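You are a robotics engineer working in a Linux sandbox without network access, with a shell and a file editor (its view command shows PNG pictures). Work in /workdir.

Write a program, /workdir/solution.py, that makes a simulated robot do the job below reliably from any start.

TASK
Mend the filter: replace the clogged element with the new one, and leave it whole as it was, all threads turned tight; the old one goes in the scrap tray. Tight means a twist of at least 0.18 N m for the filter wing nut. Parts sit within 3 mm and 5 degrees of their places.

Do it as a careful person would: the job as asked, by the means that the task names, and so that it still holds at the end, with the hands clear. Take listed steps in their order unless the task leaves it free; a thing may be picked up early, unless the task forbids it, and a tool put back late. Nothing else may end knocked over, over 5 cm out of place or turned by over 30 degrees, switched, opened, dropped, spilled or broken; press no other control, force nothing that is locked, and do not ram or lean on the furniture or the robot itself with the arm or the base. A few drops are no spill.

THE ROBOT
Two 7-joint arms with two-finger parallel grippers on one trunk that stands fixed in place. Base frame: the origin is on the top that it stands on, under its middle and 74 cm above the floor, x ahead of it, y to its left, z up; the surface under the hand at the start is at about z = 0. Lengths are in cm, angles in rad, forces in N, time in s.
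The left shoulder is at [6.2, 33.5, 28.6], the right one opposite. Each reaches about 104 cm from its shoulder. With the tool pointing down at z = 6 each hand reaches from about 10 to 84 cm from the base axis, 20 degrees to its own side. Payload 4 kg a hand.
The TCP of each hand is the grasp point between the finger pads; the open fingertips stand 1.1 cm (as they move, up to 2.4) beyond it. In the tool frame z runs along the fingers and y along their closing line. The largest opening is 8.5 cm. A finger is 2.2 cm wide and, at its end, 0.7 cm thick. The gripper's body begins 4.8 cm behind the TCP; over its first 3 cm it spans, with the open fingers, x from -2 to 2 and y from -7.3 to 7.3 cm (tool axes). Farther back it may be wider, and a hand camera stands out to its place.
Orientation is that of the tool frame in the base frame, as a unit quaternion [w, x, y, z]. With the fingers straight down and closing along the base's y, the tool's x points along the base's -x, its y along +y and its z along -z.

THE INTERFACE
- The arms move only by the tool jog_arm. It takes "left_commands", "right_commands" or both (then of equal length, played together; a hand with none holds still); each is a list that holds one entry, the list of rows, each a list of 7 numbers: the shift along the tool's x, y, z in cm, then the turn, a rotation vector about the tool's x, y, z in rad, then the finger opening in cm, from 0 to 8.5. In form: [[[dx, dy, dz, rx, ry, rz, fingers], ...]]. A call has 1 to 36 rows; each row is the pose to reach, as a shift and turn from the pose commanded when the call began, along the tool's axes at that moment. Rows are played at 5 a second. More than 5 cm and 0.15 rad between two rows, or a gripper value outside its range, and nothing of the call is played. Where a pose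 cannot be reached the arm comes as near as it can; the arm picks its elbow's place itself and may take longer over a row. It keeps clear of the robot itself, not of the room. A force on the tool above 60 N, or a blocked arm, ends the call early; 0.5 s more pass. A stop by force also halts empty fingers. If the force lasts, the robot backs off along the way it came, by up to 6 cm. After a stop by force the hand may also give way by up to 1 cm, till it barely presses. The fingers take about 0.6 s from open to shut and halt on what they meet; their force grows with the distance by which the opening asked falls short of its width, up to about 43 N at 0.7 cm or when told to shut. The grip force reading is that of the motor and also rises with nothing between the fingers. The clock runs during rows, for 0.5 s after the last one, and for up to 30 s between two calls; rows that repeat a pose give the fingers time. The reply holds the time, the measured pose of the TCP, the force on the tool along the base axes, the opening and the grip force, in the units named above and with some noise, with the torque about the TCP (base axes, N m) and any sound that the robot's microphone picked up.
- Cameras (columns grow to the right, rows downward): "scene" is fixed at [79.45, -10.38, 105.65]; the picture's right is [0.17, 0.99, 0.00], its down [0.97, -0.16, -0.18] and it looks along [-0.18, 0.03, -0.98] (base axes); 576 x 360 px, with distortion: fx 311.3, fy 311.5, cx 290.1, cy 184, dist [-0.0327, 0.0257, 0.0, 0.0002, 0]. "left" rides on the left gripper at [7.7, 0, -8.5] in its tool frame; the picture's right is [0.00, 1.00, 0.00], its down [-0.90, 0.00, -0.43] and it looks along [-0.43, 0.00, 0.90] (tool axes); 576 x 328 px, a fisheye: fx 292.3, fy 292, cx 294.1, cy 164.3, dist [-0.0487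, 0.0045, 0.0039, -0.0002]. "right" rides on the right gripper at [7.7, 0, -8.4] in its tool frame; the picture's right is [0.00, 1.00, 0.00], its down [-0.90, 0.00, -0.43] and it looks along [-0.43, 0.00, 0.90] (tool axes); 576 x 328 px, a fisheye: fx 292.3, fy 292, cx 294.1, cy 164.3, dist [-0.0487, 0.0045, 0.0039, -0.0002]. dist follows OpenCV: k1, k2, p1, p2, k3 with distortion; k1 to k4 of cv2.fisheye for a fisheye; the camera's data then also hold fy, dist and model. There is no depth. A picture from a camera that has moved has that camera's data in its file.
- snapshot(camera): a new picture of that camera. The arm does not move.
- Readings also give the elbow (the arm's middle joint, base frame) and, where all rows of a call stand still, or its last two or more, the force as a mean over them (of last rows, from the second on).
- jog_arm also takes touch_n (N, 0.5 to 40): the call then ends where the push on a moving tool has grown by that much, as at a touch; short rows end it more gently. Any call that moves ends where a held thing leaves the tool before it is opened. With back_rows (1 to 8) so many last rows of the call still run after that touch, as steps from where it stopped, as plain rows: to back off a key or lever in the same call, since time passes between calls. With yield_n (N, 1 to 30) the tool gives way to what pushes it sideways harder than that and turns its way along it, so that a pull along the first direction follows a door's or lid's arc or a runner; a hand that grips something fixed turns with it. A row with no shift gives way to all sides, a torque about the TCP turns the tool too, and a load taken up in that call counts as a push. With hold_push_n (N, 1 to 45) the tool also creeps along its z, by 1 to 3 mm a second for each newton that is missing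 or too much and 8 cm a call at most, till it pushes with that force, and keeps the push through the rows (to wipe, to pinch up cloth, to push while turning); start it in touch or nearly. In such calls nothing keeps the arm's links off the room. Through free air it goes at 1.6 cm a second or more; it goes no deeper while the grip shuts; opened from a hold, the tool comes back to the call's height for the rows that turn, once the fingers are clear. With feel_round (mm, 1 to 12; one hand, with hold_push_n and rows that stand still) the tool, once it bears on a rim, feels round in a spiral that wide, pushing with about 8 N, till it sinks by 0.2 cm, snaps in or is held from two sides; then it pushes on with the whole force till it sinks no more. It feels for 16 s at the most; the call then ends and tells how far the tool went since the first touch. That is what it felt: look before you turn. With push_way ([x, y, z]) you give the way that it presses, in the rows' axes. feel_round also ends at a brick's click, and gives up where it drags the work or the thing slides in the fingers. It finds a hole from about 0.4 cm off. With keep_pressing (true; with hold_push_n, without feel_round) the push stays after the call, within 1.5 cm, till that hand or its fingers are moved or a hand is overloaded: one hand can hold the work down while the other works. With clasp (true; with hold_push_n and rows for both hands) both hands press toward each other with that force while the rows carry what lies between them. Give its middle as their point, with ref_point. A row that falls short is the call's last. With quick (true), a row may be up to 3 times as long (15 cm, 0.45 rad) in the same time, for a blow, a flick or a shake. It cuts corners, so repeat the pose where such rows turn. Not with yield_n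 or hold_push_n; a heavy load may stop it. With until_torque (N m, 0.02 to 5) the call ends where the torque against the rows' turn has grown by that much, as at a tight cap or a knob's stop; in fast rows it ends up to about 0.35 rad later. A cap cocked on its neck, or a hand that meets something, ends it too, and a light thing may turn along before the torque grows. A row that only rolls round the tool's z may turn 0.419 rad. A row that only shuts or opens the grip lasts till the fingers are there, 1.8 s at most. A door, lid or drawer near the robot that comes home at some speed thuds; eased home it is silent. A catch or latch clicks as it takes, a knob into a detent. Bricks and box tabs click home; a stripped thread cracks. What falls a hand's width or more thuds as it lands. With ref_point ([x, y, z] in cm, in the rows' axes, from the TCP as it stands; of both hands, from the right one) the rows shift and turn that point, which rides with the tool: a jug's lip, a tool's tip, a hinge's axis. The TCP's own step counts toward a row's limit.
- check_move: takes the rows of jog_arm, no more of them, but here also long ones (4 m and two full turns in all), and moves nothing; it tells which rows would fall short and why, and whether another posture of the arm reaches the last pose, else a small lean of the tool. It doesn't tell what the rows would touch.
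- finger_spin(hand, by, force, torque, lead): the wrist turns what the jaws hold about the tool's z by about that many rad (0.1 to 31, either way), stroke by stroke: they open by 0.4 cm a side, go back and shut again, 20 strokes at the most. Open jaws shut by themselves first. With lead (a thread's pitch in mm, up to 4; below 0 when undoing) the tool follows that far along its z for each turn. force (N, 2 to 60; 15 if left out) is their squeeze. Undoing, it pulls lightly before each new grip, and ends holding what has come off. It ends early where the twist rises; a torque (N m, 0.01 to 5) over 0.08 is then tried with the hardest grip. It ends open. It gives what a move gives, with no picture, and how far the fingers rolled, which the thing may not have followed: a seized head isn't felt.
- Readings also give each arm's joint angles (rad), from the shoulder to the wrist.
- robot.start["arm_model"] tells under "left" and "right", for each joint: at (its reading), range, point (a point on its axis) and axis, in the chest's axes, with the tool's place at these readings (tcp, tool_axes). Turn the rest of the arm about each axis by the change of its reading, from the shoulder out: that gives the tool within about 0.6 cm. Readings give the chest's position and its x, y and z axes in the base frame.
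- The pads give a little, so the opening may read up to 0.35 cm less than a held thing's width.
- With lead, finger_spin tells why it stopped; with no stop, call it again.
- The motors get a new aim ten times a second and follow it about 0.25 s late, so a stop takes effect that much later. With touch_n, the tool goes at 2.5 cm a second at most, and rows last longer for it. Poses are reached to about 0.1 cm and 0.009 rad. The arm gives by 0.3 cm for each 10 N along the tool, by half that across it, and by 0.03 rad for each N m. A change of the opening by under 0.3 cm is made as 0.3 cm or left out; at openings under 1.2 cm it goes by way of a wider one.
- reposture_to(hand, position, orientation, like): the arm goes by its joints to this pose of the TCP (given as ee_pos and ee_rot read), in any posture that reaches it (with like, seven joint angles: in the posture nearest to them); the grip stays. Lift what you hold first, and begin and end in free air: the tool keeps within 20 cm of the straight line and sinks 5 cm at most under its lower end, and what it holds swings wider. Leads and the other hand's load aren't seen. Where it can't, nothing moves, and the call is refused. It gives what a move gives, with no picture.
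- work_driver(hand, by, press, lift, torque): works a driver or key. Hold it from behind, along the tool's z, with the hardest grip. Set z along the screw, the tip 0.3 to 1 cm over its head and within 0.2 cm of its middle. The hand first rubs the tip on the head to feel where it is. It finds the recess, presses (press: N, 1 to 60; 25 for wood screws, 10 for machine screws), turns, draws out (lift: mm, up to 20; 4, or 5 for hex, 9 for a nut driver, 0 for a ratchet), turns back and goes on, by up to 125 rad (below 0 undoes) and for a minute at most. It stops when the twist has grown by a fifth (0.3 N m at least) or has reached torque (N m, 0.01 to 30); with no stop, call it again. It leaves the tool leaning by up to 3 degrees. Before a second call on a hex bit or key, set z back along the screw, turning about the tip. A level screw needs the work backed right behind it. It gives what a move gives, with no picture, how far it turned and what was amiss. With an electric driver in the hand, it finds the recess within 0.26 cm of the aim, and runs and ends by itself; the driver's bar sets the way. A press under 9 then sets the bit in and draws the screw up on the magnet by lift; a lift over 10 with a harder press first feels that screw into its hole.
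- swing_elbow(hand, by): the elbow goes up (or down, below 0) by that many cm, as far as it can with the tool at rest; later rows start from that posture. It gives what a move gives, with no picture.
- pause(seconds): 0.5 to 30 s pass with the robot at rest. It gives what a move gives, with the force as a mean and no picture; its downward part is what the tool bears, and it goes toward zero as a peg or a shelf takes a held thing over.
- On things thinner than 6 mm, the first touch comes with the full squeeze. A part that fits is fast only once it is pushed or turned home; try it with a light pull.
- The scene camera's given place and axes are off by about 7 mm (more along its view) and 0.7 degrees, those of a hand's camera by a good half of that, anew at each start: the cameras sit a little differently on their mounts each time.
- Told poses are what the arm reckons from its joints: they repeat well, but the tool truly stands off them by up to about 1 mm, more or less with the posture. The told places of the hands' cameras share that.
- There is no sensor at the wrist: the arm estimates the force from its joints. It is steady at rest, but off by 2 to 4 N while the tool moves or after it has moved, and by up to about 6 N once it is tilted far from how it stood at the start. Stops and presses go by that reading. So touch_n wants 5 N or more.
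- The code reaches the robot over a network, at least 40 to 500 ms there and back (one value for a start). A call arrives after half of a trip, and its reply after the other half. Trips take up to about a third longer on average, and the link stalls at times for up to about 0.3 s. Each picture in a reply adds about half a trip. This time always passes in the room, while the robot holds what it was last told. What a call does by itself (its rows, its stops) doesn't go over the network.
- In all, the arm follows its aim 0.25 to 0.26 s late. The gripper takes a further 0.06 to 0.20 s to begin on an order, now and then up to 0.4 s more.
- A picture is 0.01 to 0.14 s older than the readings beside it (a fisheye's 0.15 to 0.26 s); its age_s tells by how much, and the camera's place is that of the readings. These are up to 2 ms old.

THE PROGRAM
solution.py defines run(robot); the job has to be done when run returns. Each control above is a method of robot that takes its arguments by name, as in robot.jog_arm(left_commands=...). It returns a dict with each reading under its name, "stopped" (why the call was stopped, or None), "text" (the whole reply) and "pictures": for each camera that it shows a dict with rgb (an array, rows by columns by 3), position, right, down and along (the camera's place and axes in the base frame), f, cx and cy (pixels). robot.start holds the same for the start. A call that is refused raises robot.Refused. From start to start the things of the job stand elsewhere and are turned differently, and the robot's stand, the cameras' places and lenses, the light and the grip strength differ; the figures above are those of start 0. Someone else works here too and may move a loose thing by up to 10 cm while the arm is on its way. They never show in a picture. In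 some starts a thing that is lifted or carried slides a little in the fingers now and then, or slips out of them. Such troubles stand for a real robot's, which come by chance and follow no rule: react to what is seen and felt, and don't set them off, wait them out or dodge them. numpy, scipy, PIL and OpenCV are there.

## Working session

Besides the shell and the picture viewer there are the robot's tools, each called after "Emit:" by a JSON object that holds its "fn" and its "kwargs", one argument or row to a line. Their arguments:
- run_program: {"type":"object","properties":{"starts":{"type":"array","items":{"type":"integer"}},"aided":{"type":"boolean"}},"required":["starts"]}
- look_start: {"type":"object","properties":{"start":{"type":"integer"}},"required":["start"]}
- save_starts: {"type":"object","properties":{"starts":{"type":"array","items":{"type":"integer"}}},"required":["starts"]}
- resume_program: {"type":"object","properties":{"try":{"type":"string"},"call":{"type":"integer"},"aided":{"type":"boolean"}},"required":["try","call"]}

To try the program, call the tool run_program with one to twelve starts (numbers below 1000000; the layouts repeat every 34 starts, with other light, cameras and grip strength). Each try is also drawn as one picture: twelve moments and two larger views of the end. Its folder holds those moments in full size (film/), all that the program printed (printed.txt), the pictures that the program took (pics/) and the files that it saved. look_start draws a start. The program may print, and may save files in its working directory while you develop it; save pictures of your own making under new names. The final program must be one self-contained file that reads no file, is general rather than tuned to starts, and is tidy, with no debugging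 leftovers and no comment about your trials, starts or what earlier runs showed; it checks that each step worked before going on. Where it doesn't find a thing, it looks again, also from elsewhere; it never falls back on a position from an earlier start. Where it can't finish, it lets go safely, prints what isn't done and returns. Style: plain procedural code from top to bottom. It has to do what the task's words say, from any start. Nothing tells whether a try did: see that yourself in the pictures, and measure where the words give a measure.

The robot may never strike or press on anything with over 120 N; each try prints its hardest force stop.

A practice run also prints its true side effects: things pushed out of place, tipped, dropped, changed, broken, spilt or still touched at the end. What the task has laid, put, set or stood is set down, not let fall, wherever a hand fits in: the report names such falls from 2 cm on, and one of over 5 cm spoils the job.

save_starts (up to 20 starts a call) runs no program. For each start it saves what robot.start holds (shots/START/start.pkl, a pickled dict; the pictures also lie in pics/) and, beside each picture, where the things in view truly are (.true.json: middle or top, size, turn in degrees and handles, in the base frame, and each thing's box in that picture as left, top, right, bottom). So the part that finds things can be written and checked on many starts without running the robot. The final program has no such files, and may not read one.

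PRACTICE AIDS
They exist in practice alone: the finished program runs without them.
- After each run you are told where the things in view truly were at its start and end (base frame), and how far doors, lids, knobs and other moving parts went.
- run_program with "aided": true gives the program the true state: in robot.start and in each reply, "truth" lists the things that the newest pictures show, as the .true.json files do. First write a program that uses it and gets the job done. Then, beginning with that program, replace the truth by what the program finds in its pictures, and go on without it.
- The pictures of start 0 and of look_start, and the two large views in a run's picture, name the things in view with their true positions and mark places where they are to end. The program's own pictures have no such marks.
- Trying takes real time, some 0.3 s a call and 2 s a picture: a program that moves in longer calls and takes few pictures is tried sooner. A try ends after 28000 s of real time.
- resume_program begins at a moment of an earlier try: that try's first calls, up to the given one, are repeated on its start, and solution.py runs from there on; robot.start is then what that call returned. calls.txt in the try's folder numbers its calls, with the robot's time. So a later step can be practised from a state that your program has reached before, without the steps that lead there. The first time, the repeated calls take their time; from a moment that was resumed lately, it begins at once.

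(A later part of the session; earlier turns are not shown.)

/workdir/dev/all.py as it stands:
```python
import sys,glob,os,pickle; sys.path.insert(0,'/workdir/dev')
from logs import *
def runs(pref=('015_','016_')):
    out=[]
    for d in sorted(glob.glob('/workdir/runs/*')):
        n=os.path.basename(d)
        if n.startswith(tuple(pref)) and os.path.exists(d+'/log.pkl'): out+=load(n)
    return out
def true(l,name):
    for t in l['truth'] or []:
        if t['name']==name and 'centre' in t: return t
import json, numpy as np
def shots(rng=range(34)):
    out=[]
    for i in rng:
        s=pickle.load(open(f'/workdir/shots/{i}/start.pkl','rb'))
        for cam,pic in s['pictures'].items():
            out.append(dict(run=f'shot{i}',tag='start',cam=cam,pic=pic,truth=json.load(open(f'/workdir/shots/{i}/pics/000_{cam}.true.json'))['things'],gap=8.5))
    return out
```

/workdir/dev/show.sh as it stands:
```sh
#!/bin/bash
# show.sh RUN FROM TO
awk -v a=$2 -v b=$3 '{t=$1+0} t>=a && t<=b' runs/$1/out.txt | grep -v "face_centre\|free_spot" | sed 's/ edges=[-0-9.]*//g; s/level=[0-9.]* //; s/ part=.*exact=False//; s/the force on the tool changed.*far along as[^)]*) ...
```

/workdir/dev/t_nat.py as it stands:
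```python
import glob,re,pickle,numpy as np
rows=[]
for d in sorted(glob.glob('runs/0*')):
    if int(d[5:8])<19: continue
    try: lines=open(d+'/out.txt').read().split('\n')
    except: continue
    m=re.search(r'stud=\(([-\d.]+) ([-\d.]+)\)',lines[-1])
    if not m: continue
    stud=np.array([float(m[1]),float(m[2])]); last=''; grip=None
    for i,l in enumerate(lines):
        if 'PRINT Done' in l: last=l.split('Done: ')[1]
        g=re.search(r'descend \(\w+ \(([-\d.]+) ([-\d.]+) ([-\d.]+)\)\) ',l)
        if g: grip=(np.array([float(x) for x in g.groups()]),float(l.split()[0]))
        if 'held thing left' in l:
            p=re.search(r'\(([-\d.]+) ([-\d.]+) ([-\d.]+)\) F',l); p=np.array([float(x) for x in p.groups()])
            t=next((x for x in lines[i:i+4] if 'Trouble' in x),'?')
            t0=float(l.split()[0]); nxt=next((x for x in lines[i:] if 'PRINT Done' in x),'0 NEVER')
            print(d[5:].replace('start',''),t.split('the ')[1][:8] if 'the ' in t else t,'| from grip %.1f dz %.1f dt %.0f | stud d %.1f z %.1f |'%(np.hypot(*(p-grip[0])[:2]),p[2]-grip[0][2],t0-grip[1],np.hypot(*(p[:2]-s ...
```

```bash
cd /workdir; for r in 3401 3402 3424; do echo == $r; grep -n "PRINT\|FAULT\|FELL\|!!" runs/032_start$r/out.txt | grep -v "touch\|force on the tool changed" | cut -c1-260; done
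```

```text
== 3401
1:  20.3   !! reposture_to right () (44.00 -46.01 35.06) F (0.80 -0.40 -1.30) q (-0.29 0.21 0.05 1.48 -0.01 1.45 0.02)
31:  49.6 PRINT Done: find the filter
53:  91.5 PRINT Done: bring the new element within reach
86: 242.7 PRINT Done: undo the wing nut
99: 254.1 FAULT topple wing nut u 0.41 (65.06 19.60 9.02)
103: 259.3 FELL wing nut (65.70 16.10 2.70) 0 rel (-18.65 5.50)
104: 259.3 PRINT Trouble: the wing nut slipped out of the fingers.
147: 327.7 PRINT Done: set the wing nut aside
168: 362.8 PRINT Done: set the canister aside
194: 389.5 PRINT Trouble: the left hand did not get where it was sent.
195: 392.2 PRINT Trouble: the left hand did not get where it was sent.
220: 412.5 PRINT Done: set the spring aside
228: 443.7 FAULT slip old element u 0.10 (44.63 20.83 25.40)
232: 448.8 FELL old element (40.10 8.00 4.10) 90 rel (6.95 13.60)
233: 448.8 PRINT Trouble: the old element slipped out of the fingers.
318: 617.7 PRINT Done: put the old element in the tray
336: 658.8 PRINT Done: fit the new element
347: 694.0 PRINT Done: refit the spring
368: 732.4 PRINT Done: refit the canister
387: 774.7 PRINT Done: start the wing nut on its thread
415: 950.8 PRINT The wing nut is tight at about 0.67 N m.
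416: 950.8 PRINT Done: tighten the wing nut
== 3402
44:  82.7 PRINT Done: find the filter
58: 130.2   !! jog_arm left (stopped in row 1 (left hand): the held thing left the tool; the commanded pose is now the measured one) (52.19 -21.70 10.26) F (0.20 0.90 1.10) q (0.69 1.11 -0.56 0.78 0.54 1.20 -0.22)
95: 208.8 PRINT Done: bring the new element within reach
127: 361.9 PRINT Done: undo the wing nut
142: 373.8 FAULT topple wing nut u 0.67 (62.47 17.20 9.00)
146: 378.5 FELL wing nut (62.20 13.30 2.70) 0 rel (20.12 -5.70)
147: 378.5 PRINT Trouble: the wing nut slipped out of the fingers.
149: 397.0   !! reposture_to left () (43.97 46.03 35.08) F (0.70 -1.00 -1.00) q (-0.30 0.21 0.04 1.48 -0.01 1.46 0.03)
188: 449.7 PRINT Done: set the wing nut aside
212: 483.2 PRINT Done: set the canister aside
249: 520.2 PRINT Done: set the spring aside
257: 550.2 FAULT near old element u 2.60 (55.71 -4.40 25.41)
261: 555.4 FELL old element (46.80 2.10 4.10) 90 rel (8.99 9.75)
262: 555.4 PRINT Trouble: the old element slipped out of the fingers.
538:1002.0 PRINT Done: put the old element in the tray
557:1035.3 PRINT Trouble: the new element does not go down to its seat.
597:1089.3 PRINT Done: fit the new element
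605:1108.7 FAULT slip spring u 0.55 (44.66 -16.94 14.80)
606:1108.7   !! jog_arm left (heard: thud) (44.69 -16.94 14.86) F (0.90 1.00 -1.60) q (0.74 0.94 -0.44 0.95 0.36 1.32 -0.18)
610:1113.3 FELL spring (44.60 -17.00 2.40) 0 rel (-10.10 12.03)
611:1113.3 PRINT Trouble: the spring slipped out of the fingers.
625:1175.2 PRINT Done: refit the spring
643:1210.1 PRINT Done: refit the canister
661:1253.5 PRINT Done: start the wing nut on its thread
686:1422.2   !! jog_arm left (stopped in row 2 (left hand): the torque grew by the amount asked; the commanded pose is now the measured one) (56.57 -6.84 18.20) F (0.00 0.70 0.80) q (1.00 1.06 1.09 0.84 -0.89 1.60 -1.12)
687:1423.6   !! jog_arm left (stopped in row 2 (left hand): the torque grew by the amount asked; the commanded pose is now the measured one) (56.56 -6.84 18.20) F (0.90 1.20 -1.60) q (1.00 1.05 1.08 0.84 -0.87 1.60 -1.10)
688:1424.8   !! jog_arm left (stopped in row 2 (left hand): the torque grew by the amount asked; the commanded pose is now the measured one) (56.57 -6.84 18.20) F (-0.90 0.30 -0.30) q (1.00 1.05 1.07 0.84 -0.87 1.59 -1.08)
689:1425.9   !! jog_arm left (stopped in row 2 (left hand): the torque grew by the amount asked; the commanded pose is now the measured one) (56.56 -6.84 18.20) F (-0.20 0.60 0.50) q (1.00 1.05 1.06 0.84 -0.86 1.59 -1.06)
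690:1427.1   !! jog_arm left (stopped in row 2 (left hand): the torque grew by the amount asked; the commanded pose is now the measured one) (56.56 -6.84 18.20) F (-1.00 0.00 1.20) q (1.00 1.04 1.05 0.84 -0.85 1.58 -1.04)
691:1428.3   !! jog_arm left (stopped in row 2 (left hand): the torque grew by the amount asked; the commanded pose is now the measured one) (56.56 -6.84 18.20) F (-0.10 0.90 -0.90) q (0.99 1.04 1.04 0.84 -0.84 1.58 -1.00)
692:1429.4   !! jog_arm left (stopped in row 2 (left hand): the torque grew by the amount asked; the commanded pose is now the measured one) (56.57 -6.83 18.20) F (-0.40 -0.10 -1.40) q (0.99 1.04 1.03 0.84 -0.83 1.58 -0.99)
693:1430.6   !! jog_arm left (stopped in row 2 (left hand): the torque grew by the amount asked; the commanded pose is now the measured one) (56.56 -6.83 18.20) F (1.50 0.70 -0.70) q (0.99 1.03 1.02 0.84 -0.82 1.57 -0.99)
694:1431.7   !! jog_arm left (stopped in row 2 (left hand): the torque grew by the amount asked; the commanded pose is now the measured one) (56.56 -6.83 18.20) F (2.10 0.90 1.30) q (0.99 1.03 1.01 0.84 -0.81 1.57 -0.96)
695:1432.8   !! jog_arm left (stopped in row 2 (left hand): the torque grew by the amount asked; the commanded pose is now the measured one) (56.56 -6.83 18.20) F (1.50 -0.30 0.00) q (0.98 1.03 1.00 0.84 -0.81 1.57 -0.95)
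696:1434.0   !! jog_arm left (stopped in row 2 (left hand): the torque grew by the amount asked; the commanded pose is now the measured one) (56.56 -6.84 18.20) F (1.70 1.30 -0.90) q (0.98 1.03 0.99 0.84 -0.80 1.56 -0.93)
697:1435.1   !! jog_arm left (stopped in row 2 (left hand): the torque grew by the amount asked; the commanded pose is now the measured one) (56.56 -6.83 18.20) F (0.90 0.40 -0.60) q (0.98 1.02 0.98 0.84 -0.79 1.56 -0.92)
698:1436.2   !! jog_arm left (stopped in row 2 (left hand): the torque grew by the amount asked; the commanded pose is now the measured one) (56.56 -6.84 18.20) F (1.10 0.50 -0.60) q (0.98 1.02 0.97 0.84 -0.78 1.55 -0.91)
699:1437.3   !! jog_arm left (stopped in row 2 (left hand): the torque grew by the amount asked; the commanded pose is now the measured one) (56.56 -6.83 18.20) F (0.50 1.90 0.70) q (0.98 1.02 0.96 0.84 -0.78 1.55 -0.90)
700:1438.5   !! jog_arm left (stopped in row 2 (left hand): the torque grew by the amount asked; the commanded pose is now the measured one) (56.56 -6.83 18.20) F (0.40 0.80 -1.40) q (0.97 1.02 0.95 0.84 -0.77 1.55 -0.89)
701:1439.6   !! jog_arm left (stopped in row 2 (left hand): the torque grew by the amount asked; the commanded pose is now the measured one) (56.57 -6.83 18.20) F (-0.50 0.50 0.40) q (0.97 1.02 0.94 0.84 -0.76 1.55 -0.89)
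702:1440.7   !! jog_arm left (stopped in row 2 (left hand): the torque grew by the amount asked; the commanded pose is now the measured one) (56.56 -6.83 18.20) F (0.70 -0.10 -0.20) q (0.97 1.01 0.93 0.84 -0.75 1.54 -0.87)
703:1441.8   !! jog_arm left (stopped in row 2 (left hand): the torque grew by the amount asked; the commanded pose is now the measured one) (56.56 -6.83 18.20) F (1.30 -0.20 -0.10) q (0.96 1.01 0.92 0.84 -0.74 1.54 -0.86)
704:1443.0   !! jog_arm left (stopped in row 2 (left hand): the torque grew by the amount asked; the commanded pose is now the measured one) (56.57 -6.83 18.20) F (0.10 -1.10 0.50) q (0.96 1.01 0.91 0.84 -0.74 1.54 -0.85)
705:1444.2   !! jog_arm left (stopped in row 2 (left hand): the torque grew by the amount asked; the commanded pose is now the measured one) (56.58 -6.82 18.20) F (1.20 -0.30 0.20) q (0.96 1.00 0.90 0.84 -0.73 1.54 -0.84)
711:1456.0 PRINT The wing nut is tight at about 0.65 N m.
712:1456.0 PRINT Done: tighten the wing nut
714:1468.7   !! reposture_to left () (44.05 45.97 35.01) F (0.20 -0.50 0.30) q (-0.30 0.21 0.04 1.48 -0.01 1.45 0.02)
== 3424
44:  77.3 PRINT Done: find the filter
59: 110.7   !! jog_arm right (heard: thud stopped in row 12 (right hand): the held thing left the tool; the commanded pose is now the measured one) (43.64 -9.41 25.43) F (2.10 -0.10 0.70) q (0.15 0.43 -0.61 1.56 0.26 1.22 -0.23)
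60: 113.6 PRINT Trouble: the new element slipped out of the fingers.
95: 167.6 PRINT Done: bring the new element within reach
127: 309.6 PRINT Done: undo the wing nut
144: 324.3 FAULT topple wing nut u 0.17 (37.25 -3.09 8.98)
148: 328.9 FELL wing nut (40.20 0.50 2.70) 0 rel (9.07 7.55)
149: 328.9 PRINT Trouble: the wing nut slipped out of the fingers.
151: 347.2   !! reposture_to left () (44.00 45.97 35.03) F (-0.20 -0.20 1.10) q (-0.30 0.22 0.04 1.47 -0.01 1.46 0.02)
189: 395.4 PRINT Done: set the wing nut aside
214: 427.6 PRINT Done: set the canister aside
247: 463.6 PRINT Done: set the spring aside
259: 506.0 PRINT Done: put the old element in the tray
279: 543.4 PRINT Done: fit the new element
290: 575.2 PRINT Done: refit the spring
306: 598.5 FAULT near canister u 5.77 (48.74 4.43 30.19)
310: 603.4 FELL canister (37.60 23.90 5.30) 90 rel (27.18 -7.50)
311: 603.4 PRINT Trouble: the canister slipped out of the fingers.
396: 738.5 FAULT slip canister u 0.59 (52.64 -10.09 30.19)
397: 738.5   !! jog_arm right (heard: thud) (52.66 -10.11 30.16) F (1.40 0.20 -0.50) q (0.20 0.56 -0.47 1.17 0.24 1.47 -0.15)
401: 742.9 FELL canister (51.00 -18.30 5.30) 90 rel (-11.75 13.60)
402: 742.9 PRINT Trouble: the canister slipped out of the fingers.
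452: 846.3   !! jog_arm right (heard: thud stopped in row 11 (right hand): the held thing left the tool; the commanded pose is now the measured one) (70.21 -11.31 30.30) F (-0.20 -0.80 -1.90) q (0.20 0.91 -0.54 0.53 0.45 1.61 -0.14)
453: 849.5 PRINT Trouble: the canister slipped out of the fingers.
506: 950.1 PRINT Done: refit the canister
525: 993.3 PRINT Done: start the wing nut on its thread
557:1162.2 PRINT The wing nut is tight at about 0.50 N m.
558:1162.2 PRINT Done: tighten the wing nut
560:1172.9   !! reposture_to left () (43.96 46.06 35.01) F (-0.70 -0.20 1.60) q (-0.31 0.21 0.03 1.48 -0.01 1.45 0.02)
```

```bash
cd /workdir; dev/show.sh 032_start3401 362 413 260; echo; dev/show.sh 032_start3402 1000 1090 260
```

```text
 362.8 PRINT Done: set the canister aside
 362.8 plan_grip (spring {xy=(47.05 21.60) floor=11.70 heading=0 tilt=0}) -> {cost=-0.45 hand=left tcp=(47.05 21.60 14.25) yaw=2.86 lean=0 gap=5 width=2.40 down=0 rest=0}
 367.4   pic 20 left take/locate/close_look (47.02 21.53 21.18) q (0.61 0.39 0.47 1.74 -0.19 1.06 0.21)
 367.4 plan_grip (spring {xy=(47.05 21.60) floor=11.70 heading=0.00 tilt=0}) -> {cost=-0.45 hand=left tcp=(47.05 21.60 14.25) yaw=2.86 lean=0 gap=5 width=2.40 down=0 rest=0} TRUE (47.00 21.50 12.60) -3.14 0
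 375.7 descend (left (47.05 21.60 14.25)) -> -0.01
 377.8 fingers (left 0) -> 2.28
 379.8 grip (spring {xy=(47.05 21.60) floor=11.70 heading=0.00 tilt=0}) -> True TRUE (47.10 21.40 15.10) -3.04 1
 379.8   pic 21 scene refresh (47.10 21.54 16.71) q (0.60 0.45 0.47 1.81 -0.24 0.94 0.25)
 379.8 spot (pic canister (70.05 27.60) 13) -> {xy=(70.00 27.65) floor=1.50 heading=0.00 tilt=0 score=0.77} TRUE (70.00 27.50 6.50) -2.84 0
 379.8 spot (pic new element (64.05 9.60) 13) -> {xy=(54.18 8.83) floor=1.50 heading=0.00 tilt=0 score=0.33} TRUE (54.20 8.80 4.60) 2.84 0
 389.5 PRINT Trouble: the left hand did not get where it was sent.
 392.2 PRINT Trouble: the left hand did not get where it was sent.
 393.6   pic 22 scene refresh (54.09 9.59 21.47) q (0.67 0.62 0.39 1.32 -0.23 1.25 0.19)
 393.6 spot (pic canister (70.05 27.60) 13) -> {xy=(70.00 27.65) floor=1.50 heading=0.00 tilt=0 score=0.78} TRUE (70.00 27.50 6.50) -2.84 0
 393.6 spot (pic new element (64.05 9.60) 13) -> {xy=(54.26 8.72) floor=1.50 heading=0.00 tilt=0 score=0.45} TRUE (54.20 8.80 4.60) 2.84 0
 403.6   !! jog_arm left (stopped in row 15 (left hand): touch) (64.05 10.58 3.95) F (-0.10 -0.20 0.70) q (0.54 1.01 0.37 1.13 -0.36 1.05 0.23)
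 407.4 descend (left (64.05 10.60 3.90) 1) -> 0.05
 409.1 fingers (left 5) -> 4.99
 412.5 PRINT Done: set the spring aside

1002.0   pic 56 left scrap/find_tray/look_down (48.05 16.68 26.04) q (-0.06 0.23 -0.53 1.84 0.19 0.81 -0.17)
1002.0 PRINT Done: put the old element in the tray
1002.0 plan_grip (new element {xy=(62.53 7.19) floor=1.50 heading=0.45 tilt=0}) -> {cost=-0.36 hand=left tcp=(62.53 7.19 7.80) yaw=2.71 lean=0 gap=7.80 width=5.25 down=0 rest=0} TRUE (62.50 7.00 4.60) 2.18 0
1008.2   pic 57 left refit/take/locate/close_look (62.56 7.22 12.73) q (0.25 0.94 -0.42 1.02 0.36 1.25 -0.20)
1008.2 spot (pic new element (62.53 7.19) 4.68) -> {xy=(62.52 7.17) floor=1.50 heading=0.00 tilt=0 score=0.75} TRUE (62.50 7.00 4.60) 2.18 0
1008.2 plan_grip (new element {xy=(62.52 7.17) floor=1.50 heading=0.00 tilt=0 score=0.75}) -> {cost=-0.36 hand=left tcp=(62.52 7.17 7.80) yaw=2.71 lean=0 gap=7.80 width=5.25 down=0 rest=0} TRUE (62.50 7.00 4.60) 2.18 0
1016.5 descend (left (62.52 7.17 7.80)) -> 0.02
1018.9 fingers (left 0) -> 5.27
1018.9   pic 58 left refit/take/grip/centre_grip (62.56 7.12 7.85) q (0.25 0.99 -0.40 1.08 0.37 1.13 -0.21)
1021.4 grip (new element {xy=(62.52 7.17) floor=1.50 heading=0.00 tilt=0 score=0.75}) -> True TRUE (62.40 7.10 5.80) 2.11 0
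1033.6   !! jog_arm left (stopped in row 5 (left hand): touch) (56.63 -6.86 13.10) F (1.00 1.30 0.80) q (0.50 1.00 -0.46 0.89 0.39 1.32 -0.19)
1035.3 descend (left (56.59 -6.85 11.80) 1) -> 1.30
1035.3 PRINT Trouble: the new element does not go down to its seat.
1038.1   pic 59 scene refit/refresh (56.58 -6.91 25.41) q (0.55 0.94 -0.45 0.60 0.36 1.65 -0.13)
1038.1 spot (pic canister (44.59 -6.88) 13) -> {xy=(46.62 -7.14) floor=1.50 heading=3.01 tilt=2.38 score=0.31} TRUE (44.60 -7.10 6.50) 1.45 0
1048.2   !! jog_arm left (stopped in row 5 (left hand): touch) (62.58 7.13 9.11) F (0.00 0.00 0.30) q (0.26 0.97 -0.39 1.07 0.35 1.16 -0.19)
1050.0 descend (left (62.53 7.19 7.80) 1) -> 1.31
1051.6 fingers (left 7.80) -> 7.88
1054.2 plan_grip (new element {xy=(62.53 7.19) floor=1.50 heading=0.00 tilt=0}) -> {cost=-0.36 hand=left tcp=(62.53 7.19 7.80) yaw=2.71 lean=0 gap=7.80 width=5.25 down=0 rest=0} TRUE (62.50 7.10 4.60) 2.08 0
1056.3   pic 60 left refit/take/locate/close_look (62.51 7.25 12.71) q (0.26 0.93 -0.38 1.04 0.32 1.23 -0.18)
1056.3 spot (pic new element (62.53 7.19) 4.68) -> {xy=(62.54 7.17) floor=1.50 heading=0.00 tilt=0 score=0.74} TRUE (62.50 7.10 4.60) 2.08 0
1056.3 plan_grip (new element {xy=(62.54 7.17) floor=1.50 heading=0.00 tilt=0 score=0.74}) -> {cost=-0.36 hand=left tcp=(62.54 7.17 7.80) yaw=2.71 lean=0 gap=7.80 width=5.25 down=0 rest=0} TRUE (62.50 7.10 4.60) 2.08 0
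1064.4 descend (left (62.54 7.17 7.80)) -> 0.05
1066.5 fingers (left 0) -> 5.12
1066.5   pic 61 left refit/take/grip/centre_grip (62.56 7.16 7.87) q (0.26 0.99 -0.38 1.08 0.35 1.13 -0.20)
1068.9 grip (new element {xy=(62.54 7.17) floor=1.50 heading=0.00 tilt=0 score=0.74}) -> True TRUE (62.50 7.10 7.10) 2.08 0
1081.3   !! jog_arm left (stopped in row 10 (left hand): touch) (56.59 -6.87 12.48) F (0.40 1.10 -1.00) q (0.51 0.99 -0.41 0.91 0.36 1.29 -0.17)
1084.0   !! jog_arm left (stopped in row 5 (left hand): touch) (56.59 -6.85 12.48) F (0.50 1.70 -0.80) q (0.51 0.99 -0.41 0.91 0.36 1.29 -0.17)
1085.8 descend (left (56.59 -6.85 11.80) 1) -> 0.68
1087.2 fingers (left 7.80) -> 7.88
1089.3   pic 62 left refit (56.69 -6.86 21.17) q (0.53 0.94 -0.41 0.74 0.33 1.51 -0.13)
1089.3 PRINT Done: fit the new element
1089.3 plan_grip (spring {xy=(44.63 -16.88) floor=1.50 heading=-0.24 tilt=0}) -> {cost=-0.40 hand=left tcp=(44.63 -16.88 4.05) yaw=2.23 lean=0 gap=5 width=2.40 down=0 rest=0} TRUE (44.60 -17.00 2.40) 1.33 0
```

```bash
cd /workdir; dev/show.sh 032_start3402 555 1002 250 | grep -v "  pic\|fingers (" | head -150
```

```text
 555.4 FELL old element (46.80 2.10 4.10) 90 rel (8.99 9.75)
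 555.4 PRINT Trouble: the old element slipped out of the fingers.
 576.0 plan_grip (old element {xy=(56.59 -6.85) floor=5.50 heading=0 tilt=0}) -> {cost=-0.21 hand=left tcp=(56.59 -6.85 11.80) yaw=2.47 lean=0 gap=7.80 width=5.25 down=0 rest=0} TRUE (46.80 2.10 4.10) -1.97 90
 581.7 plan_grip (old element {xy=(56.59 -6.85) floor=5.50 heading=0.00 tilt=0}) -> {cost=-0.21 hand=left tcp=(56.59 -6.85 11.80) yaw=2.47 lean=0 gap=7.80 width=5.25 down=0 rest=0} TRUE (46.80 2.10 4.10) -1.97 90
 590.7 descend (left (56.59 -6.85 11.80)) -> -0.01
 597.2 grip (old element {xy=(56.59 -6.85) floor=5.50 heading=0.00 tilt=0}) -> False TRUE (46.80 2.10 4.10) -1.97 90
 598.9 spot (pic old element (56.59 -6.85) 16) -> {xy=(46.75 2.03) floor=1.50 heading=2.71 tilt=1.57 score=0.43} TRUE (46.80 2.10 4.10) -1.97 90
 598.9 plan_grip (old element {xy=(46.75 2.03) floor=1.50 heading=2.71 tilt=1.57 score=0.43}) -> {cost=3.57 hand=right tcp=(46.01 2.38 4.41) yaw=5.85 lean=-0.70 gap=7.20 width=5.20 down=0.87 rest=0} TRUE (46.80 2.10 4.10) -1.97 90
 621.6 spot (pic old element (46.75 2.03) 4.68) -> {xy=(44.53 2.63) floor=1.50 heading=1.18 tilt=1.57 score=0.46} TRUE (46.80 2.10 4.10) -1.97 90
 621.6 plan_grip (old element {xy=(44.53 2.63) floor=1.50 heading=1.18 tilt=1.57 score=0.46}) -> {cost=-0.09 hand=left tcp=(44.81 3.31 4.46) yaw=4.32 lean=-0.40 gap=7.20 width=5.20 down=1.15 rest=0} TRUE (46.80 2.10 4.10) -1.97 90
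 641.5 spot (pic old element (44.53 2.63) 4.68) -> {xy=(46.66 2.32) floor=1.50 heading=2.71 tilt=1.57 score=0.35} TRUE (46.80 2.10 4.10) -1.97 90
 641.5 plan_grip (old element {xy=(44.53 2.63) floor=1.50 heading=1.18 tilt=1.57 score=0.46}) -> {cost=-0.09 hand=left tcp=(44.81 3.31 4.46) yaw=4.32 lean=-0.40 gap=7.20 width=5.20 down=1.15 rest=0} TRUE (46.80 2.10 4.10) -1.97 90
 647.3   !! jog_arm left (stopped in row 10 (left hand): touch) (44.90 3.29 8.45) F (-0.20 2.30 2.00) q (0.28 0.70 -0.19 1.75 -0.42 0.72 -1.28)
 650.1   !! jog_arm left (stopped in row 3 (left hand): touch) (44.91 3.26 8.50) F (1.00 0.50 1.90) q (0.29 0.71 -0.18 1.73 -0.41 0.74 -1.29)
 651.4 descend (left (44.81 3.31 4.46)) -> 4.04
 654.3 grip (old element {xy=(44.53 2.63) floor=1.50 heading=1.18 tilt=1.57 score=0.46}) -> False TRUE (46.80 2.10 4.10) -1.97 90
 664.9 spot (pic old element (44.53 2.63) 16) -> {xy=(46.35 1.21) floor=1.50 heading=2.66 tilt=1.57 score=0.47} TRUE (46.80 2.10 4.10) -1.97 90
 664.9 plan_grip (old element {xy=(46.35 1.21) floor=1.50 heading=2.66 tilt=1.57 score=0.47}) -> {cost=4.04 hand=right tcp=(45.63 1.59 4.41) yaw=5.80 lean=-0.70 gap=7.20 width=5.20 down=0.87 rest=0} TRUE (46.80 2.10 4.10) -1.97 90
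 685.9 spot (pic old element (46.35 1.21) 4.68) -> {xy=(44.53 2.62) floor=1.50 heading=1.18 tilt=1.57 score=0.48} TRUE (46.80 2.10 4.10) -1.97 90
 685.9 plan_grip (old element {xy=(44.53 2.62) floor=1.50 heading=1.18 tilt=1.57 score=0.48}) -> {cost=-0.05 hand=left tcp=(44.84 3.37 4.41) yaw=4.32 lean=-0.70 gap=7.20 width=5.20 down=0.87 rest=0} TRUE (46.80 2.10 4.10) -1.97 90
 705.9 spot (pic old element (44.53 2.62) 4.68) -> {xy=(46.74 2.26) floor=1.50 heading=2.71 tilt=1.57 score=0.35} TRUE (46.80 2.10 4.10) -1.97 90
 705.9 plan_grip (old element {xy=(44.53 2.62) floor=1.50 heading=1.18 tilt=1.57 score=0.48}) -> {cost=-0.05 hand=left tcp=(44.84 3.37 4.41) yaw=4.32 lean=-0.70 gap=7.20 width=5.20 down=0.87 rest=0} TRUE (46.80 2.10 4.10) -1.97 90
 712.2   !! jog_arm left (stopped in row 9 (left hand): touch) (44.88 3.28 8.53) F (0.80 -0.30 1.50) q (-0.06 0.86 -0.47 1.73 -0.51 0.76 -1.05)
 714.9   !! jog_arm left (stopped in row 3 (left hand): touch) (44.83 3.33 8.54) F (1.00 0.50 3.00) q (-0.06 0.86 -0.47 1.73 -0.51 0.77 -1.05)
 716.2 descend (left (44.84 3.37 4.41)) -> 4.13
 719.8 grip (old element {xy=(44.53 2.62) floor=1.50 heading=1.18 tilt=1.57 score=0.48}) -> False TRUE (46.70 2.10 4.10) -1.97 90
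 730.9 spot (pic old element (44.53 2.62) 16) -> {xy=(46.29 1.18) floor=1.50 heading=2.66 tilt=1.57 score=0.45} TRUE (46.70 2.10 4.10) -1.97 90
 730.9 plan_grip (old element {xy=(46.29 1.18) floor=1.50 heading=2.66 tilt=1.57 score=0.45}) -> {cost=4.25 hand=right tcp=(45.57 1.56 4.41) yaw=5.80 lean=-0.70 gap=7.20 width=5.20 down=0.87 rest=0} TRUE (46.70 2.10 4.10) -1.97 90
 751.7 spot (pic old element (46.29 1.18) 4.68) -> {xy=(44.47 2.65) floor=1.50 heading=1.18 tilt=1.57 score=0.47} TRUE (46.70 2.10 4.10) -1.97 90
 751.7 plan_grip (old element {xy=(44.47 2.65) floor=1.50 heading=1.18 tilt=1.57 score=0.47}) -> {cost=0.41 hand=left tcp=(44.79 3.42 4.39) yaw=1.18 lean=0.80 gap=7.20 width=5.20 down=-0.75 rest=0} TRUE (46.70 2.10 4.10) -1.97 90
 775.3 spot (pic old element (44.47 2.65) 4.68) -> {xy=(46.45 1.77) floor=1.50 heading=2.71 tilt=1.57 score=0.41} TRUE (46.70 2.10 4.10) -1.97 90
 775.3 plan_grip (old element {xy=(44.47 2.65) floor=1.50 heading=1.18 tilt=1.57 score=0.47}) -> {cost=0.41 hand=left tcp=(44.79 3.42 4.39) yaw=1.18 lean=0.80 gap=7.20 width=5.20 down=-0.75 rest=0} TRUE (46.70 2.10 4.10) -1.97 90
 777.6   !! jog_arm left (stopped in row 10 (left hand): touch) (44.82 3.41 8.52) F (1.60 0.50 2.90) q (-0.37 1.13 -0.98 1.71 0.09 0.70 1.63)
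 780.3   !! jog_arm left (stopped in row 3 (left hand): touch) (44.83 3.46 8.50) F (1.80 0.80 3.20) q (-0.37 1.13 -0.98 1.72 0.09 0.70 1.63)
 781.5 descend (left (44.79 3.42 4.39)) -> 4.11
 784.4 grip (old element {xy=(44.47 2.65) floor=1.50 heading=1.18 tilt=1.57 score=0.47}) -> False TRUE (46.70 2.10 4.10) -1.97 90
 794.9 spot (pic old element (44.47 2.65) 16) -> {xy=(46.28 1.30) floor=1.50 heading=2.70 tilt=1.57 score=0.45} TRUE (46.70 2.10 4.10) -1.97 90
 794.9 plan_grip (old element {xy=(46.28 1.30) floor=1.50 heading=2.70 tilt=1.57 score=0.45}) -> {cost=5.11 hand=right tcp=(45.55 1.65 4.41) yaw=5.84 lean=-0.70 gap=7.20 width=5.20 down=0.87 rest=0} TRUE (46.70 2.10 4.10) -1.97 90
 815.8 spot (pic old element (46.28 1.30) 4.68) -> {xy=(44.47 2.57) floor=1.50 heading=1.22 tilt=1.57 score=0.47} TRUE (46.70 2.10 4.10) -1.97 90
 815.8 plan_grip (old element {xy=(44.47 2.57) floor=1.50 heading=1.22 tilt=1.57 score=0.47}) -> {cost=1.27 hand=left tcp=(44.69 3.16 4.48) yaw=4.36 lean=0 gap=7.20 width=5.20 down=1.15 rest=0} TRUE (46.70 2.10 4.10) -1.97 90
 836.8 spot (pic old element (44.47 2.57) 4.68) -> {xy=(46.55 3.10) floor=1.50 heading=5.85 tilt=1.57 score=0.33} TRUE (46.70 2.10 4.10) -1.97 90
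 836.8 plan_grip (old element {xy=(44.47 2.57) floor=1.50 heading=1.22 tilt=1.57 score=0.47}) -> {cost=1.27 hand=left tcp=(44.69 3.16 4.48) yaw=4.36 lean=0 gap=7.20 width=5.20 down=1.15 rest=0} TRUE (46.70 2.10 4.10) -1.97 90
 838.8   !! jog_arm left (stopped in row 11 (left hand): touch) (44.78 3.12 8.10) F (1.00 -0.80 1.80) q (0.56 0.69 -0.15 1.67 0.14 0.78 -1.99)
 841.7   !! jog_arm left (stopped in row 3 (left hand): touch) (45.00 2.99 8.00) F (-0.80 1.70 0.30) q (0.56 0.69 -0.14 1.68 0.14 0.77 -2.00)
 843.1 descend (left (44.69 3.16 4.48)) -> 3.52
 846.0 grip (old element {xy=(44.47 2.57) floor=1.50 heading=1.22 tilt=1.57 score=0.47}) -> False TRUE (46.30 2.30 4.10) -1.97 90
 854.7 spot (pic old element (44.47 2.57) 16) -> {xy=(62.42 7.14) floor=1.50 heading=0.00 tilt=0 score=0.33} TRUE (46.30 2.30 4.10) -1.97 90
 854.7 plan_grip (old element {xy=(62.42 7.14) floor=1.50 heading=0.00 tilt=0 score=0.33}) -> {cost=0.30 hand=left tcp=(62.42 7.14 7.80) yaw=3.50 lean=0 gap=7.80 width=5.25 down=0 rest=0} TRUE (46.30 2.30 4.10) -1.97 90
 861.9 spot (pic old element (62.42 7.14) 4.68) -> {xy=(58.82 -0.37) floor=2.30 heading=0.00 tilt=1.57 score=0.24} TRUE (46.30 2.30 4.10) -1.97 90
 869.0 spot (pic old element (62.42 7.14) 16) -> {xy=(47.08 2.92) floor=1.50 heading=0.00 tilt=0 score=0.33} TRUE (46.30 2.30 4.10) -1.97 90
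 869.0 plan_grip (old element {xy=(47.08 2.92) floor=1.50 heading=0.00 tilt=0 score=0.33}) -> {cost=-0.46 hand=left tcp=(47.08 2.92 7.80) yaw=2.10 lean=0 gap=7.80 width=5.25 down=0 rest=0} TRUE (46.30 2.30 4.10) -1.97 90
 875.5 spot (pic old element (47.08 2.92) 4.68) -> {xy=(46.29 2.18) floor=1.50 heading=5.93 tilt=1.57 score=0.55} TRUE (46.30 2.30 4.10) -1.97 90
 875.5 plan_grip (old element {xy=(46.29 2.18) floor=1.50 heading=5.93 tilt=1.57 score=0.55}) -> {cost=4.17 hand=right tcp=(45.60 2.44 4.46) yaw=2.79 lean=0.40 gap=7.20 width=5.20 down=-0.75 rest=0} TRUE (46.30 2.30 4.10) -1.97 90
 899.3 spot (pic old element (46.29 2.18) 4.68) -> {xy=(45.91 1.66) floor=1.50 heading=5.85 tilt=1.57 score=0.49} TRUE (46.30 2.30 4.10) -1.97 90
 899.3 plan_grip (old element {xy=(45.91 1.66) floor=1.50 heading=5.85 tilt=1.57 score=0.49}) -> {cost=3.53 hand=right tcp=(45.24 1.97 4.46) yaw=2.71 lean=0.40 gap=7.20 width=5.20 down=-0.75 rest=0} TRUE (46.30 2.30 4.10) -1.97 90
 908.9 descend (right (45.24 1.97 4.46)) -> 0.00
 912.9 grip (old element {xy=(45.91 1.66) floor=1.50 heading=5.85 tilt=1.57 score=0.49}) -> True TRUE (46.00 1.60 6.50) -2.01 90
 912.9 spot (pic canister (44.59 -6.88) 13) -> {xy=(44.66 -6.98) floor=1.50 heading=0.00 tilt=0 score=0.72} TRUE (44.60 -7.10 6.50) 1.45 0
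 912.9 spot (pic new element (62.53 7.19) 13) -> {xy=(62.45 7.05) floor=1.50 heading=0.00 tilt=0 score=0.71} TRUE (62.50 7.00 4.60) 2.18 0
 933.8   !! jog_arm right (stopped in row 15 (right hand): touch) (44.58 2.06 6.29) F (-1.80 -0.60 -1.30) q (0.84 1.28 -0.39 0.74 0.70 1.86 0.40)
 937.7 descend (right (44.55 2.07 6.21) 1) -> 0.08
 942.2 plan_grip (old element {xy=(44.55 2.12) floor=1.50 heading=10.97 tilt=0}) -> {cost=-0.47 hand=left tcp=(44.55 2.12 7.80) yaw=2.06 lean=0 gap=7.80 width=5.25 down=0 rest=0} TRUE (44.70 3.70 4.60) -0.03 180
 963.5 spot (pic old element (44.55 2.12) 4.68) -> {xy=(44.73 3.75) floor=1.50 heading=0.00 tilt=0 score=0.54} TRUE (44.70 3.70 4.60) -0.03 180
 963.5 plan_grip (old element {xy=(44.73 3.75) floor=1.50 heading=0.00 tilt=0 score=0.54}) -> {cost=-0.52 hand=left tcp=(44.73 3.75 7.80) yaw=2.49 lean=0 gap=7.80 width=5.25 down=0 rest=0} TRUE (44.70 3.70 4.60) -0.03 180
 970.6 spot (pic old element (44.73 3.75) 4.68) -> {xy=(44.74 3.76) floor=1.50 heading=0.00 tilt=0 score=0.49} TRUE (44.70 3.70 4.60) -0.03 180
 970.6 plan_grip (old element {xy=(44.74 3.76) floor=1.50 heading=0.00 tilt=0 score=0.49}) -> {cost=-0.52 hand=left tcp=(44.74 3.76 7.80) yaw=2.49 lean=0 gap=7.80 width=5.25 down=0 rest=0} TRUE (44.70 3.70 4.60) -0.03 180
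 978.3 descend (left (44.74 3.76 7.80)) -> -0.01
 982.4 grip (old element {xy=(44.74 3.76) floor=1.50 heading=0.00 tilt=0 score=0.49}) -> True TRUE (44.70 3.70 7.10) -0.03 180
 992.5   !! jog_arm left (stopped in row 14 (left hand): touch) (48.13 16.67 8.21) F (-0.30 0.20 -0.40) q (0.09 0.67 -0.41 1.79 0.37 0.76 -0.31)
 996.2 descend (left (48.09 16.65 8.20) 1) -> 0.01
1002.0 PRINT Done: put the old element in the tray
1002.0 plan_grip (new element {xy=(62.53 7.19) floor=1.50 heading=0.45 tilt=0}) -> {cost=-0.36 hand=left tcp=(62.53 7.19 7.80) yaw=2.71 lean=0 gap=7.80 width=5.25 down=0 rest=0} TRUE (62.50 7.00 4.60) 2.18 0
```

```bash
cd /workdir; ls runs/032_start3401; awk '{print}' runs/032_start3401/calls.txt | grep -n "" | sed -n 1,5p; grep -n " 3[789][0-9]\.\| 40[0-4]\." runs/032_start3401/calls.txt | cut -c1-400 | head -20
```

```text
calls.txt
film
film.png
log.pkl
out.txt
pics
printed.txt
solution.py
1:1 3.5 s jog_arm
2:2 7.0 s jog_arm
3:3 9.1 s jog_arm
4:4 10.7 s jog_arm
5:5 15.0 s jog_arm
169:169 372.6 s jog_arm
170:170 375.7 s jog_arm
171:171 377.8 s jog_arm
172:172 379.8 s jog_arm
173:173 380.1 s snapshot
174:174 384.4 s jog_arm
175:175 386.9 s jog_arm
176:176 389.5 s jog_arm
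177:177 392.2 s jog_arm
178:178 393.6 s jog_arm
179:179 393.9 s snapshot
180:180 398.9 s jog_arm
181:181 401.6 s jog_arm
182:182 403.6 s jog_arm
```

```bash
cd /workdir; sed -n 186,200p runs/032_start3401/out.txt | cut -c1-400; ls runs/032_start3401/film runs/032_start3401/pics | head -60; cat runs/032_start3401/printed.txt
```

```text
 379.8 face_centre (pic new element (54.24 8.32) 1.50) -> (54.18 8.82 7.70) TRUE (54.20 8.80 4.60) 2.84 0
 379.8 face_centre (pic new element (77.34 6.81) 1.50) -> None TRUE (54.20 8.80 4.60) 2.84 0
 379.8 face_centre (pic new element (54.26 8.37) 1.50) -> (54.18 8.83 7.70) TRUE (54.20 8.80 4.60) 2.84 0
 379.8 face_centre (pic new element (54.32 8.31) 1.50) -> (54.18 8.83 7.70) TRUE (54.20 8.80 4.60) 2.84 0
 379.8 face_centre (pic new element (63.32 16.65) 1.50) -> None TRUE (54.20 8.80 4.60) 2.84 0
 379.8 face_centre (pic new element (73.45 0.67) 0.00) -> None TRUE (54.20 8.80 4.60) 2.84 0
 379.8 spot (pic new element (64.05 9.60) 13) -> {xy=(54.18 8.83) floor=1.50 heading=0.00 tilt=0 score=0.33 edges=0.21} TRUE (54.20 8.80 4.60) 2.84 0
 379.8 free_spot ({cost=-0.45 hand=left tcp=(47.05 21.60 14.25) level=21.20 yaw=2.86 lean=0 gap=5 width=2.40 down=0 rest=0 part=spring exact=True}) -> ((54.05 9.60) 2.68)
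 389.5 PRINT Trouble: the left hand did not get where it was sent.
 392.2 PRINT Trouble: the left hand did not get where it was sent.
 393.6   pic 22 scene set_aside/refresh (54.09 9.59 21.47) q (0.67 0.62 0.39 1.32 -0.23 1.25 0.19)
 393.6 face_centre (pic canister (70.05 27.60) 1.50) -> (69.99 27.65 11.50) TRUE (70.00 27.50 6.50) -2.84 0
 393.6 face_centre (pic canister (69.83 27.75) 1.50) -> (70.00 27.65 11.50) TRUE (70.00 27.50 6.50) -2.84 0
 393.6 face_centre (pic canister (69.83 27.76) 1.50) -> (69.99 27.65 11.50) TRUE (70.00 27.50 6.50) -2.84 0
 393.6 face_centre (pic canister (69.90 27.78) 1.50) -> (70.00 27.65 11.50) TRUE (70.00 27.50 6.50) -2.84 0
runs/032_start3401/film:
00_0s.png
01_36s.png
02_87s.png
03_128s.png
04_186s.png
05_258s.png
06_363s.png
07_480s.png
08_574s.png
09_673s.png
10_830s.png
11_962s.png

runs/032_start3401/pics:
000_left.json
000_left.png
000_right.json
000_right.png
000_scene.json
000_scene.png
012_scene.json
012_scene.png
016_left.json
016_left.png
018_left.json
018_left.png
021_left.json
021_left.png
023_left.json
023_left.png
026_left.json
026_left.png
028_left.json
028_left.png
031_left.json
031_left.png
035_left.json
035_left.png
042_left.json
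042_left.png
044_scene.json
044_scene.png
058_left.json
058_left.png
141_scene.json
141_scene.png
151_scene.json
151_scene.png
161_left.json
161_left.png
165_left.json
165_left.png
170_left.json
170_left.png
172_scene.json
172_scene.png
183_left.json
183_left.png
190_scene.json
FAULT topple wing nut
Trouble: the wing nut slipped out of the fingers.
Trouble: the left hand did not get where it was sent.
Trouble: the left hand did not get where it was sent.
FAULT slip old element
Trouble: the old element slipped out of the fingers.
The wing nut is tight at about 0.67 N m.
```

```bash
cd /workdir; cat dev/mkresume.py; cat dev/off.py; grep -n "PRINT\|FAULT\|FELL" runs/032_start3420/out.txt | cut -c1-200; grep -n "PRINT\|FAULT\|FELL" runs/032_start3407/out.txt | cut -c1-200; python3 dev/t_nat.py 2>&1 | tail -60
```

```text
"""usage: mkresume.py RUN PIC 'code' ; code runs with robot, state as at that picture; STEP(i) continues the job"""
import sys,pickle,numpy as np
run,k,code=sys.argv[1],int(sys.argv[2]),sys.argv[3]
L=pickle.load(open(f'runs/{run}/log.pkl','rb'))
calls=[l.split() for l in open(f'runs/{run}/calls.txt') if l[0].isdigit()]
n=[i for i,c in enumerate(calls) if c[-1]=='snapshot'][k]
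while calls[n][-1]=='snapshot': n-=1
mount={c:np.zeros(6) for c in ('scene','left','right')}
for l in L: mount[l['cam']]=l['pic']['fix']
np.set_printoptions(precision=5,suppress=True,threshold=100000,legacy='1.25')
sys.path.insert(0,'dev'); import off,logs
l0=logs.load(run)[0]; off.site.update(L[-1]['site']); p0=off.pic_of(l0); p0['fix']=mount['scene']; off.note_clutter(p0)
clutter=off.site['clutter'].data; clutter=clutter[off.behind_board(clutter)<25].round(1).tolist()
src=open('dev/core.py').read()+open('dev/harness.py').read()
src+=f'''
array=np.array
def core_run(robot):
    now.update(robot.start); site.update({ {a:b for a,b in L[k]['site'].items() if a!='clutter'}!r}); where.update({L[k]['where']!r}); mount.update({mount!r})
    for hand,s in (('left',1),('right',-1)):
        shoulder[hand]=np.array([6.2,33.5*s,28.6]); aim[hand]=measured(hand); opening[hand]=min(8.5,now[hand+'_finger_gap'])
    site['clutter']=KDTree({clutter!r})
'''+''.join('    '+l+'\n' for l in code.split('\n'))
open('solution.py','w').write(src); print('try',run,'call',calls[n][0],L[k]['tag'])
import sys,time; sys.path.insert(0,'/workdir/dev')
from all import *
import core as C
from core import *
np.set_printoptions(precision=2,suppress=True,linewidth=200)
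NAME={'wing nut':'filter wing nut','canister':'filter canister','spring':'filter spring','old element':'clogged element','new element':'new element'}
class Fake:
    def __init__(s,l): s.l=l
    def snapshot(s,camera):
        l=s.l; r={'pictures':{camera:{k:v for k,v in l['pic'].items() if k!='fix'}}}
        if camera!='scene': r.update({camera+'_ee_pos':l['tcp'],camera+'_ee_rot':l['rot'],camera+'_finger_gap':l['gap']})
        return r
def pic_of(l):
    mount[l['cam']]=np.array(l['pic'].get('fix',np.zeros(6)))
    return look(Fake(l),l['cam'])
def set_site(start):
    T={}
    for i in range(start%34,start%34+1):
        for cam in ('scene','left','right'):
            for t in json.load(open(f'/workdir/shots/{i}/pics/000_{cam}.true.json'))['things']:
                if 'centre' in t: T[t['name']]=t
    b=T['oil filter base'] if 'oil filter base' in T else T['filter canister']; a=np.radians(b['yaw']); ax=np.array([[np.cos(a),np.sin(a)],[-np.sin(a),np.cos(a)]]); F=np.array(b['centre'][:2])
    site.update(stud=F,board=(F+3*ax[1],ax),tray=(F+23.5*ax[0]+8*ax[1],ax))
    t=T['oil filter leaflet']; a=np.radians(t['yaw']); lx=np.array([[np.cos(a),np.sin(a)],[-np.sin(a),np.cos(a)]])
    site['clutter']=KDTree(np.array(t['centre'][:2])+np.array([(u,v) for u in range(-22,23) for v in np.arange(-9.6,25)])@lx)
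def start_of(l): return int(l['run'].split('start')[-1].replace('shot',''))
def set_where(l):
    where.clear()
    for p,n in NAME.items():
        t=true(l,n)
        if t and t['tilt']<10: where[p]=dict(xy=np.array(t['centre'][:2]),floor=t['foot_top_z'][0],tilt=0,heading=np.radians(t['yaw']))
44:  75.8 PRINT Done: find the filter
45:  75.8 PRINT Done: bring the new element within reach
78: 213.1 PRINT Done: undo the wing nut
95: 229.3 FAULT topple wing nut u 0.12 (35.71 -1.92 9.01)
99: 233.9 FELL wing nut (38.40 -2.20 2.70) 0 rel (8.26 5.96)
100: 233.9 PRINT Trouble: the wing nut slipped out of the fingers.
140: 307.1 PRINT Done: set the wing nut aside
162: 326.7 FAULT slip canister u 0.87 (35.18 -5.55 30.20)
167: 331.2 FELL canister (35.10 -5.60 6.50) 0 rel (8.16 10.70)
168: 331.2 PRINT Trouble: the canister slipped out of the fingers.
216: 388.1 PRINT Done: set the canister aside
254: 422.9 PRINT Done: set the spring aside
266: 466.8 PRINT Done: put the old element in the tray
286: 503.0 PRINT Done: fit the new element
294: 523.0 FAULT slip spring u 0.62 (46.23 1.60 21.50)
299: 527.3 FELL spring (46.30 1.60 3.60) 0 rel (5.41 -2.33)
300: 527.3 PRINT Trouble: the spring slipped out of the fingers.
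372: 727.5 PRINT Trouble: the spring could not be picked up.
497:1184.5 PRINT Trouble: the spring could not be picked up.
597:1530.0 PRINT Trouble: the spring could not be picked up.
691:1815.5 PRINT Trouble: the spring could not be picked up.
798:2210.0 PRINT Trouble: the spring could not be picked up.
799:2210.0 PRINT Not done: refit the spring
800:2210.0 PRINT Not done: refit the canister
801:2210.0 PRINT Not done: start the wing nut on its thread
802:2210.0 PRINT Not done: tighten the wing nut
44:  76.3 PRINT Done: find the filter
63: 115.6 PRINT Done: bring the new element within reach
95: 253.8 PRINT Done: undo the wing nut
110: 268.8 FAULT topple wing nut u 0.03 (50.31 -9.57 9.00)
114: 273.3 FELL wing nut (55.70 -9.40 2.40) 90 rel (-14.05 3.73)
115: 273.3 PRINT Trouble: the wing nut slipped out of the fingers.
160: 343.0 PRINT Done: set the wing nut aside
184: 376.2 PRINT Done: set the canister aside
220: 411.2 PRINT Done: set the spring aside
232: 453.3 PRINT Done: put the old element in the tray
254: 488.9 PRINT Done: fit the new element
265: 519.3 PRINT Done: refit the spring
285: 551.3 PRINT Done: refit the canister
316: 613.7 FAULT near wing nut u 6.17 (44.18 -1.22 21.66)
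320: 618.2 FELL wing nut (45.50 -4.10 2.40) 128 rel (-3.11 7.26)
321: 618.2 PRINT Trouble: the wing nut slipped out of the fingers.
487: 797.5 PRINT Trouble: the wing nut could not be picked up.
786:1136.7 PRINT Trouble: the wing nut is nowhere to be seen.
1019:1330.0 PRINT Trouble: the wing nut could not be picked up.
1260:1536.4 PRINT Trouble: the wing nut could not be picked up.
1572:1880.8 PRINT Trouble: the wing nut is nowhere to be seen.
1573:1880.8 PRINT Not done: start the wing nut on its thread
1574:1880.8 PRINT Not done: tighten the wing nut
019_20 wing nut | from grip 15.7 dz 3.1 dt 126 | stud d 15.7 z 21.2 | rec 63
019_3 old elem | from grip 0.0 dz 11.6 dt 4 | stud d 0.0 z 23.4 | rec 63
019_4 wing nut | from grip 12.0 dz -4.2 dt 138 | stud d 12.0 z 13.9 | rec 58
019_4 new elem | from grip 0.0 dz 9.3 dt 4 | stud d 17.3 z 13.8 | rec -522
019_5 canister | from grip 0.0 dz 10.7 dt 3 | stud d 24.0 z 23.3 | rec 102
020_12 new elem | from grip 12.3 dz 17.9 dt 8 | stud d 13.2 z 25.7 | rec 115
020_6 left han | from grip 3.1 dz -2.7 dt 32 | stud d 3.1 z 16.0 | rec -318
020_6 left han | from grip 3.0 dz -1.8 dt 55 | stud d 3.0 z 16.9 | rec -341
020_6 left han | from grip 3.1 dz -1.8 dt 79 | stud d 3.1 z 16.9 | rec -364
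022_24 new elem | from grip 0.0 dz 7.2 dt 4 | stud d 18.2 z 15.0 | rec 79
022_24 canister | from grip 14.8 dz 4.8 dt 11 | stud d 14.8 z 21.4 | rec 55
022_3 wing nut | from grip 10.7 dz 3.5 dt 15 | stud d 11.8 z 7.5 | rec 60
022_3 old elem | from grip 13.3 dz 9.7 dt 34 | stud d 13.3 z 21.5 | rec 70
022_3 new elem | from grip 0.1 dz 7.3 dt 4 | stud d 16.3 z 15.1 | rec 202
022_3 new elem | from grip 0.1 dz 8.3 dt 5 | stud d 16.1 z 16.1 | rec 163
022_3 new elem | from grip 10.7 dz 17.6 dt 8 | stud d 6.1 z 25.4 | rec 120
022_3 wing nut | from grip 0.1 dz 12.2 dt 4 | stud d 11.8 z 16.2 | rec 117
023_1020 canister | from grip 0.1 dz 12.2 dt 4 | stud d 12.0 z 24.8 | rec 63
023_1021 wing nut | from grip 0.1 dz 3.6 dt 119 | stud d 0.1 z 21.7 | rec 48
023_1023 canister | from grip 0.0 dz 12.8 dt 3 | stud d 14.9 z 25.4 | rec 96
023_1023 canister | from grip 5.2 dz 17.5 dt 6 | stud d 9.8 z 30.1 | rec 54
023_1025 wing nut | from grip 0.1 dz 3.6 dt 130 | stud d 0.1 z 21.7 | rec 52
023_1028 spring s | from grip 0.0 dz 8.1 dt 3 | stud d 16.2 z 12.2 | rec 47
023_1030 new elem | from grip 15.7 dz 17.6 dt 8 | stud d 3.3 z 25.4 | rec 14
029_1035 wing nut | from grip 15.3 dz -3.5 dt 131 | stud d 15.3 z 14.6 | rec 62
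029_1041 canister | from grip 0.0 dz 10.5 dt 4 | stud d 0.0 z 27.1 | rec 58
029_1041 wing nut | from grip 0.1 dz 2.5 dt 2 | stud d 15.1 z 6.5 | rec 67
029_1043 new elem | from grip 0.0 dz 9.4 dt 4 | stud d 24.6 z 17.2 | rec 96
029_1043 new elem | from grip 0.0 dz 2.6 dt 2 | stud d 25.6 z 10.4 | rec 57
029_1043 wing nut | from grip 0.0 dz 17.7 dt 4 | stud d 15.2 z 21.7 | rec 60
030_1044 new elem | from grip 0.0 dz 16.3 dt 4 | stud d 25.6 z 24.1 | rec 59
030_1044 wing nut | from grip 0.0 dz 2.5 dt 2 | stud d 16.2 z 6.6 | rec 67
030_1048 new elem | from grip 0.0 dz 8.6 dt 3 | stud d 12.0 z 16.4 | rec 55
030_1048 new elem | from grip 6.5 dz 17.5 dt 6 | stud d 5.5 z 25.3 | rec 76
030_1053 new elem | from grip 32.3 dz 3.5 dt 12 | stud d 16.3 z 11.3 | rec 49
030_1053 canister | from grip 0.0 dz 2.4 dt 2 | stud d 14.8 z 15.0 | rec 67
032_3400 new elem | from grip 28.4 dz 3.4 dt 10 | stud d 15.5 z 11.2 | rec 83
032_3400 new elem | from grip 0.0 dz 14.3 dt 3 | stud d 15.1 z 22.1 | rec 44
032_3400 wing nut | from grip 0.1 dz 2.6 dt 2 | stud d 28.1 z 4.7 | rec 72
032_3400 spring s | from grip 15.2 dz 0.6 dt 11 | stud d 15.2 z 14.8 | rec 107
032_3402 ? | from grip 0.4 dz 2.5 dt 0 | stud d 15.5 z 10.3 | rec 79
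032_3403 canister | from grip 14.8 dz 7.0 dt 9 | stud d 14.8 z 23.6 | rec 51
032_3413 canister | from grip 0.0 dz 2.5 dt 1 | stud d 14.7 z 15.1 | rec 60
032_3413 wing nut | from grip 0.0 dz 2.6 dt 2 | stud d 12.4 z 6.2 | rec 194
032_3414 old elem | from grip 0.1 dz 12.2 dt 4 | stud d 0.1 z 24.0 | rec 57
032_3424 new elem | from grip 22.1 dz 17.6 dt 7 | stud d 12.3 z 25.4 | rec 57
032_3424 canister | from grip 1.0 dz 17.7 dt 3 | stud d 21.3 z 30.3 | rec 104
```

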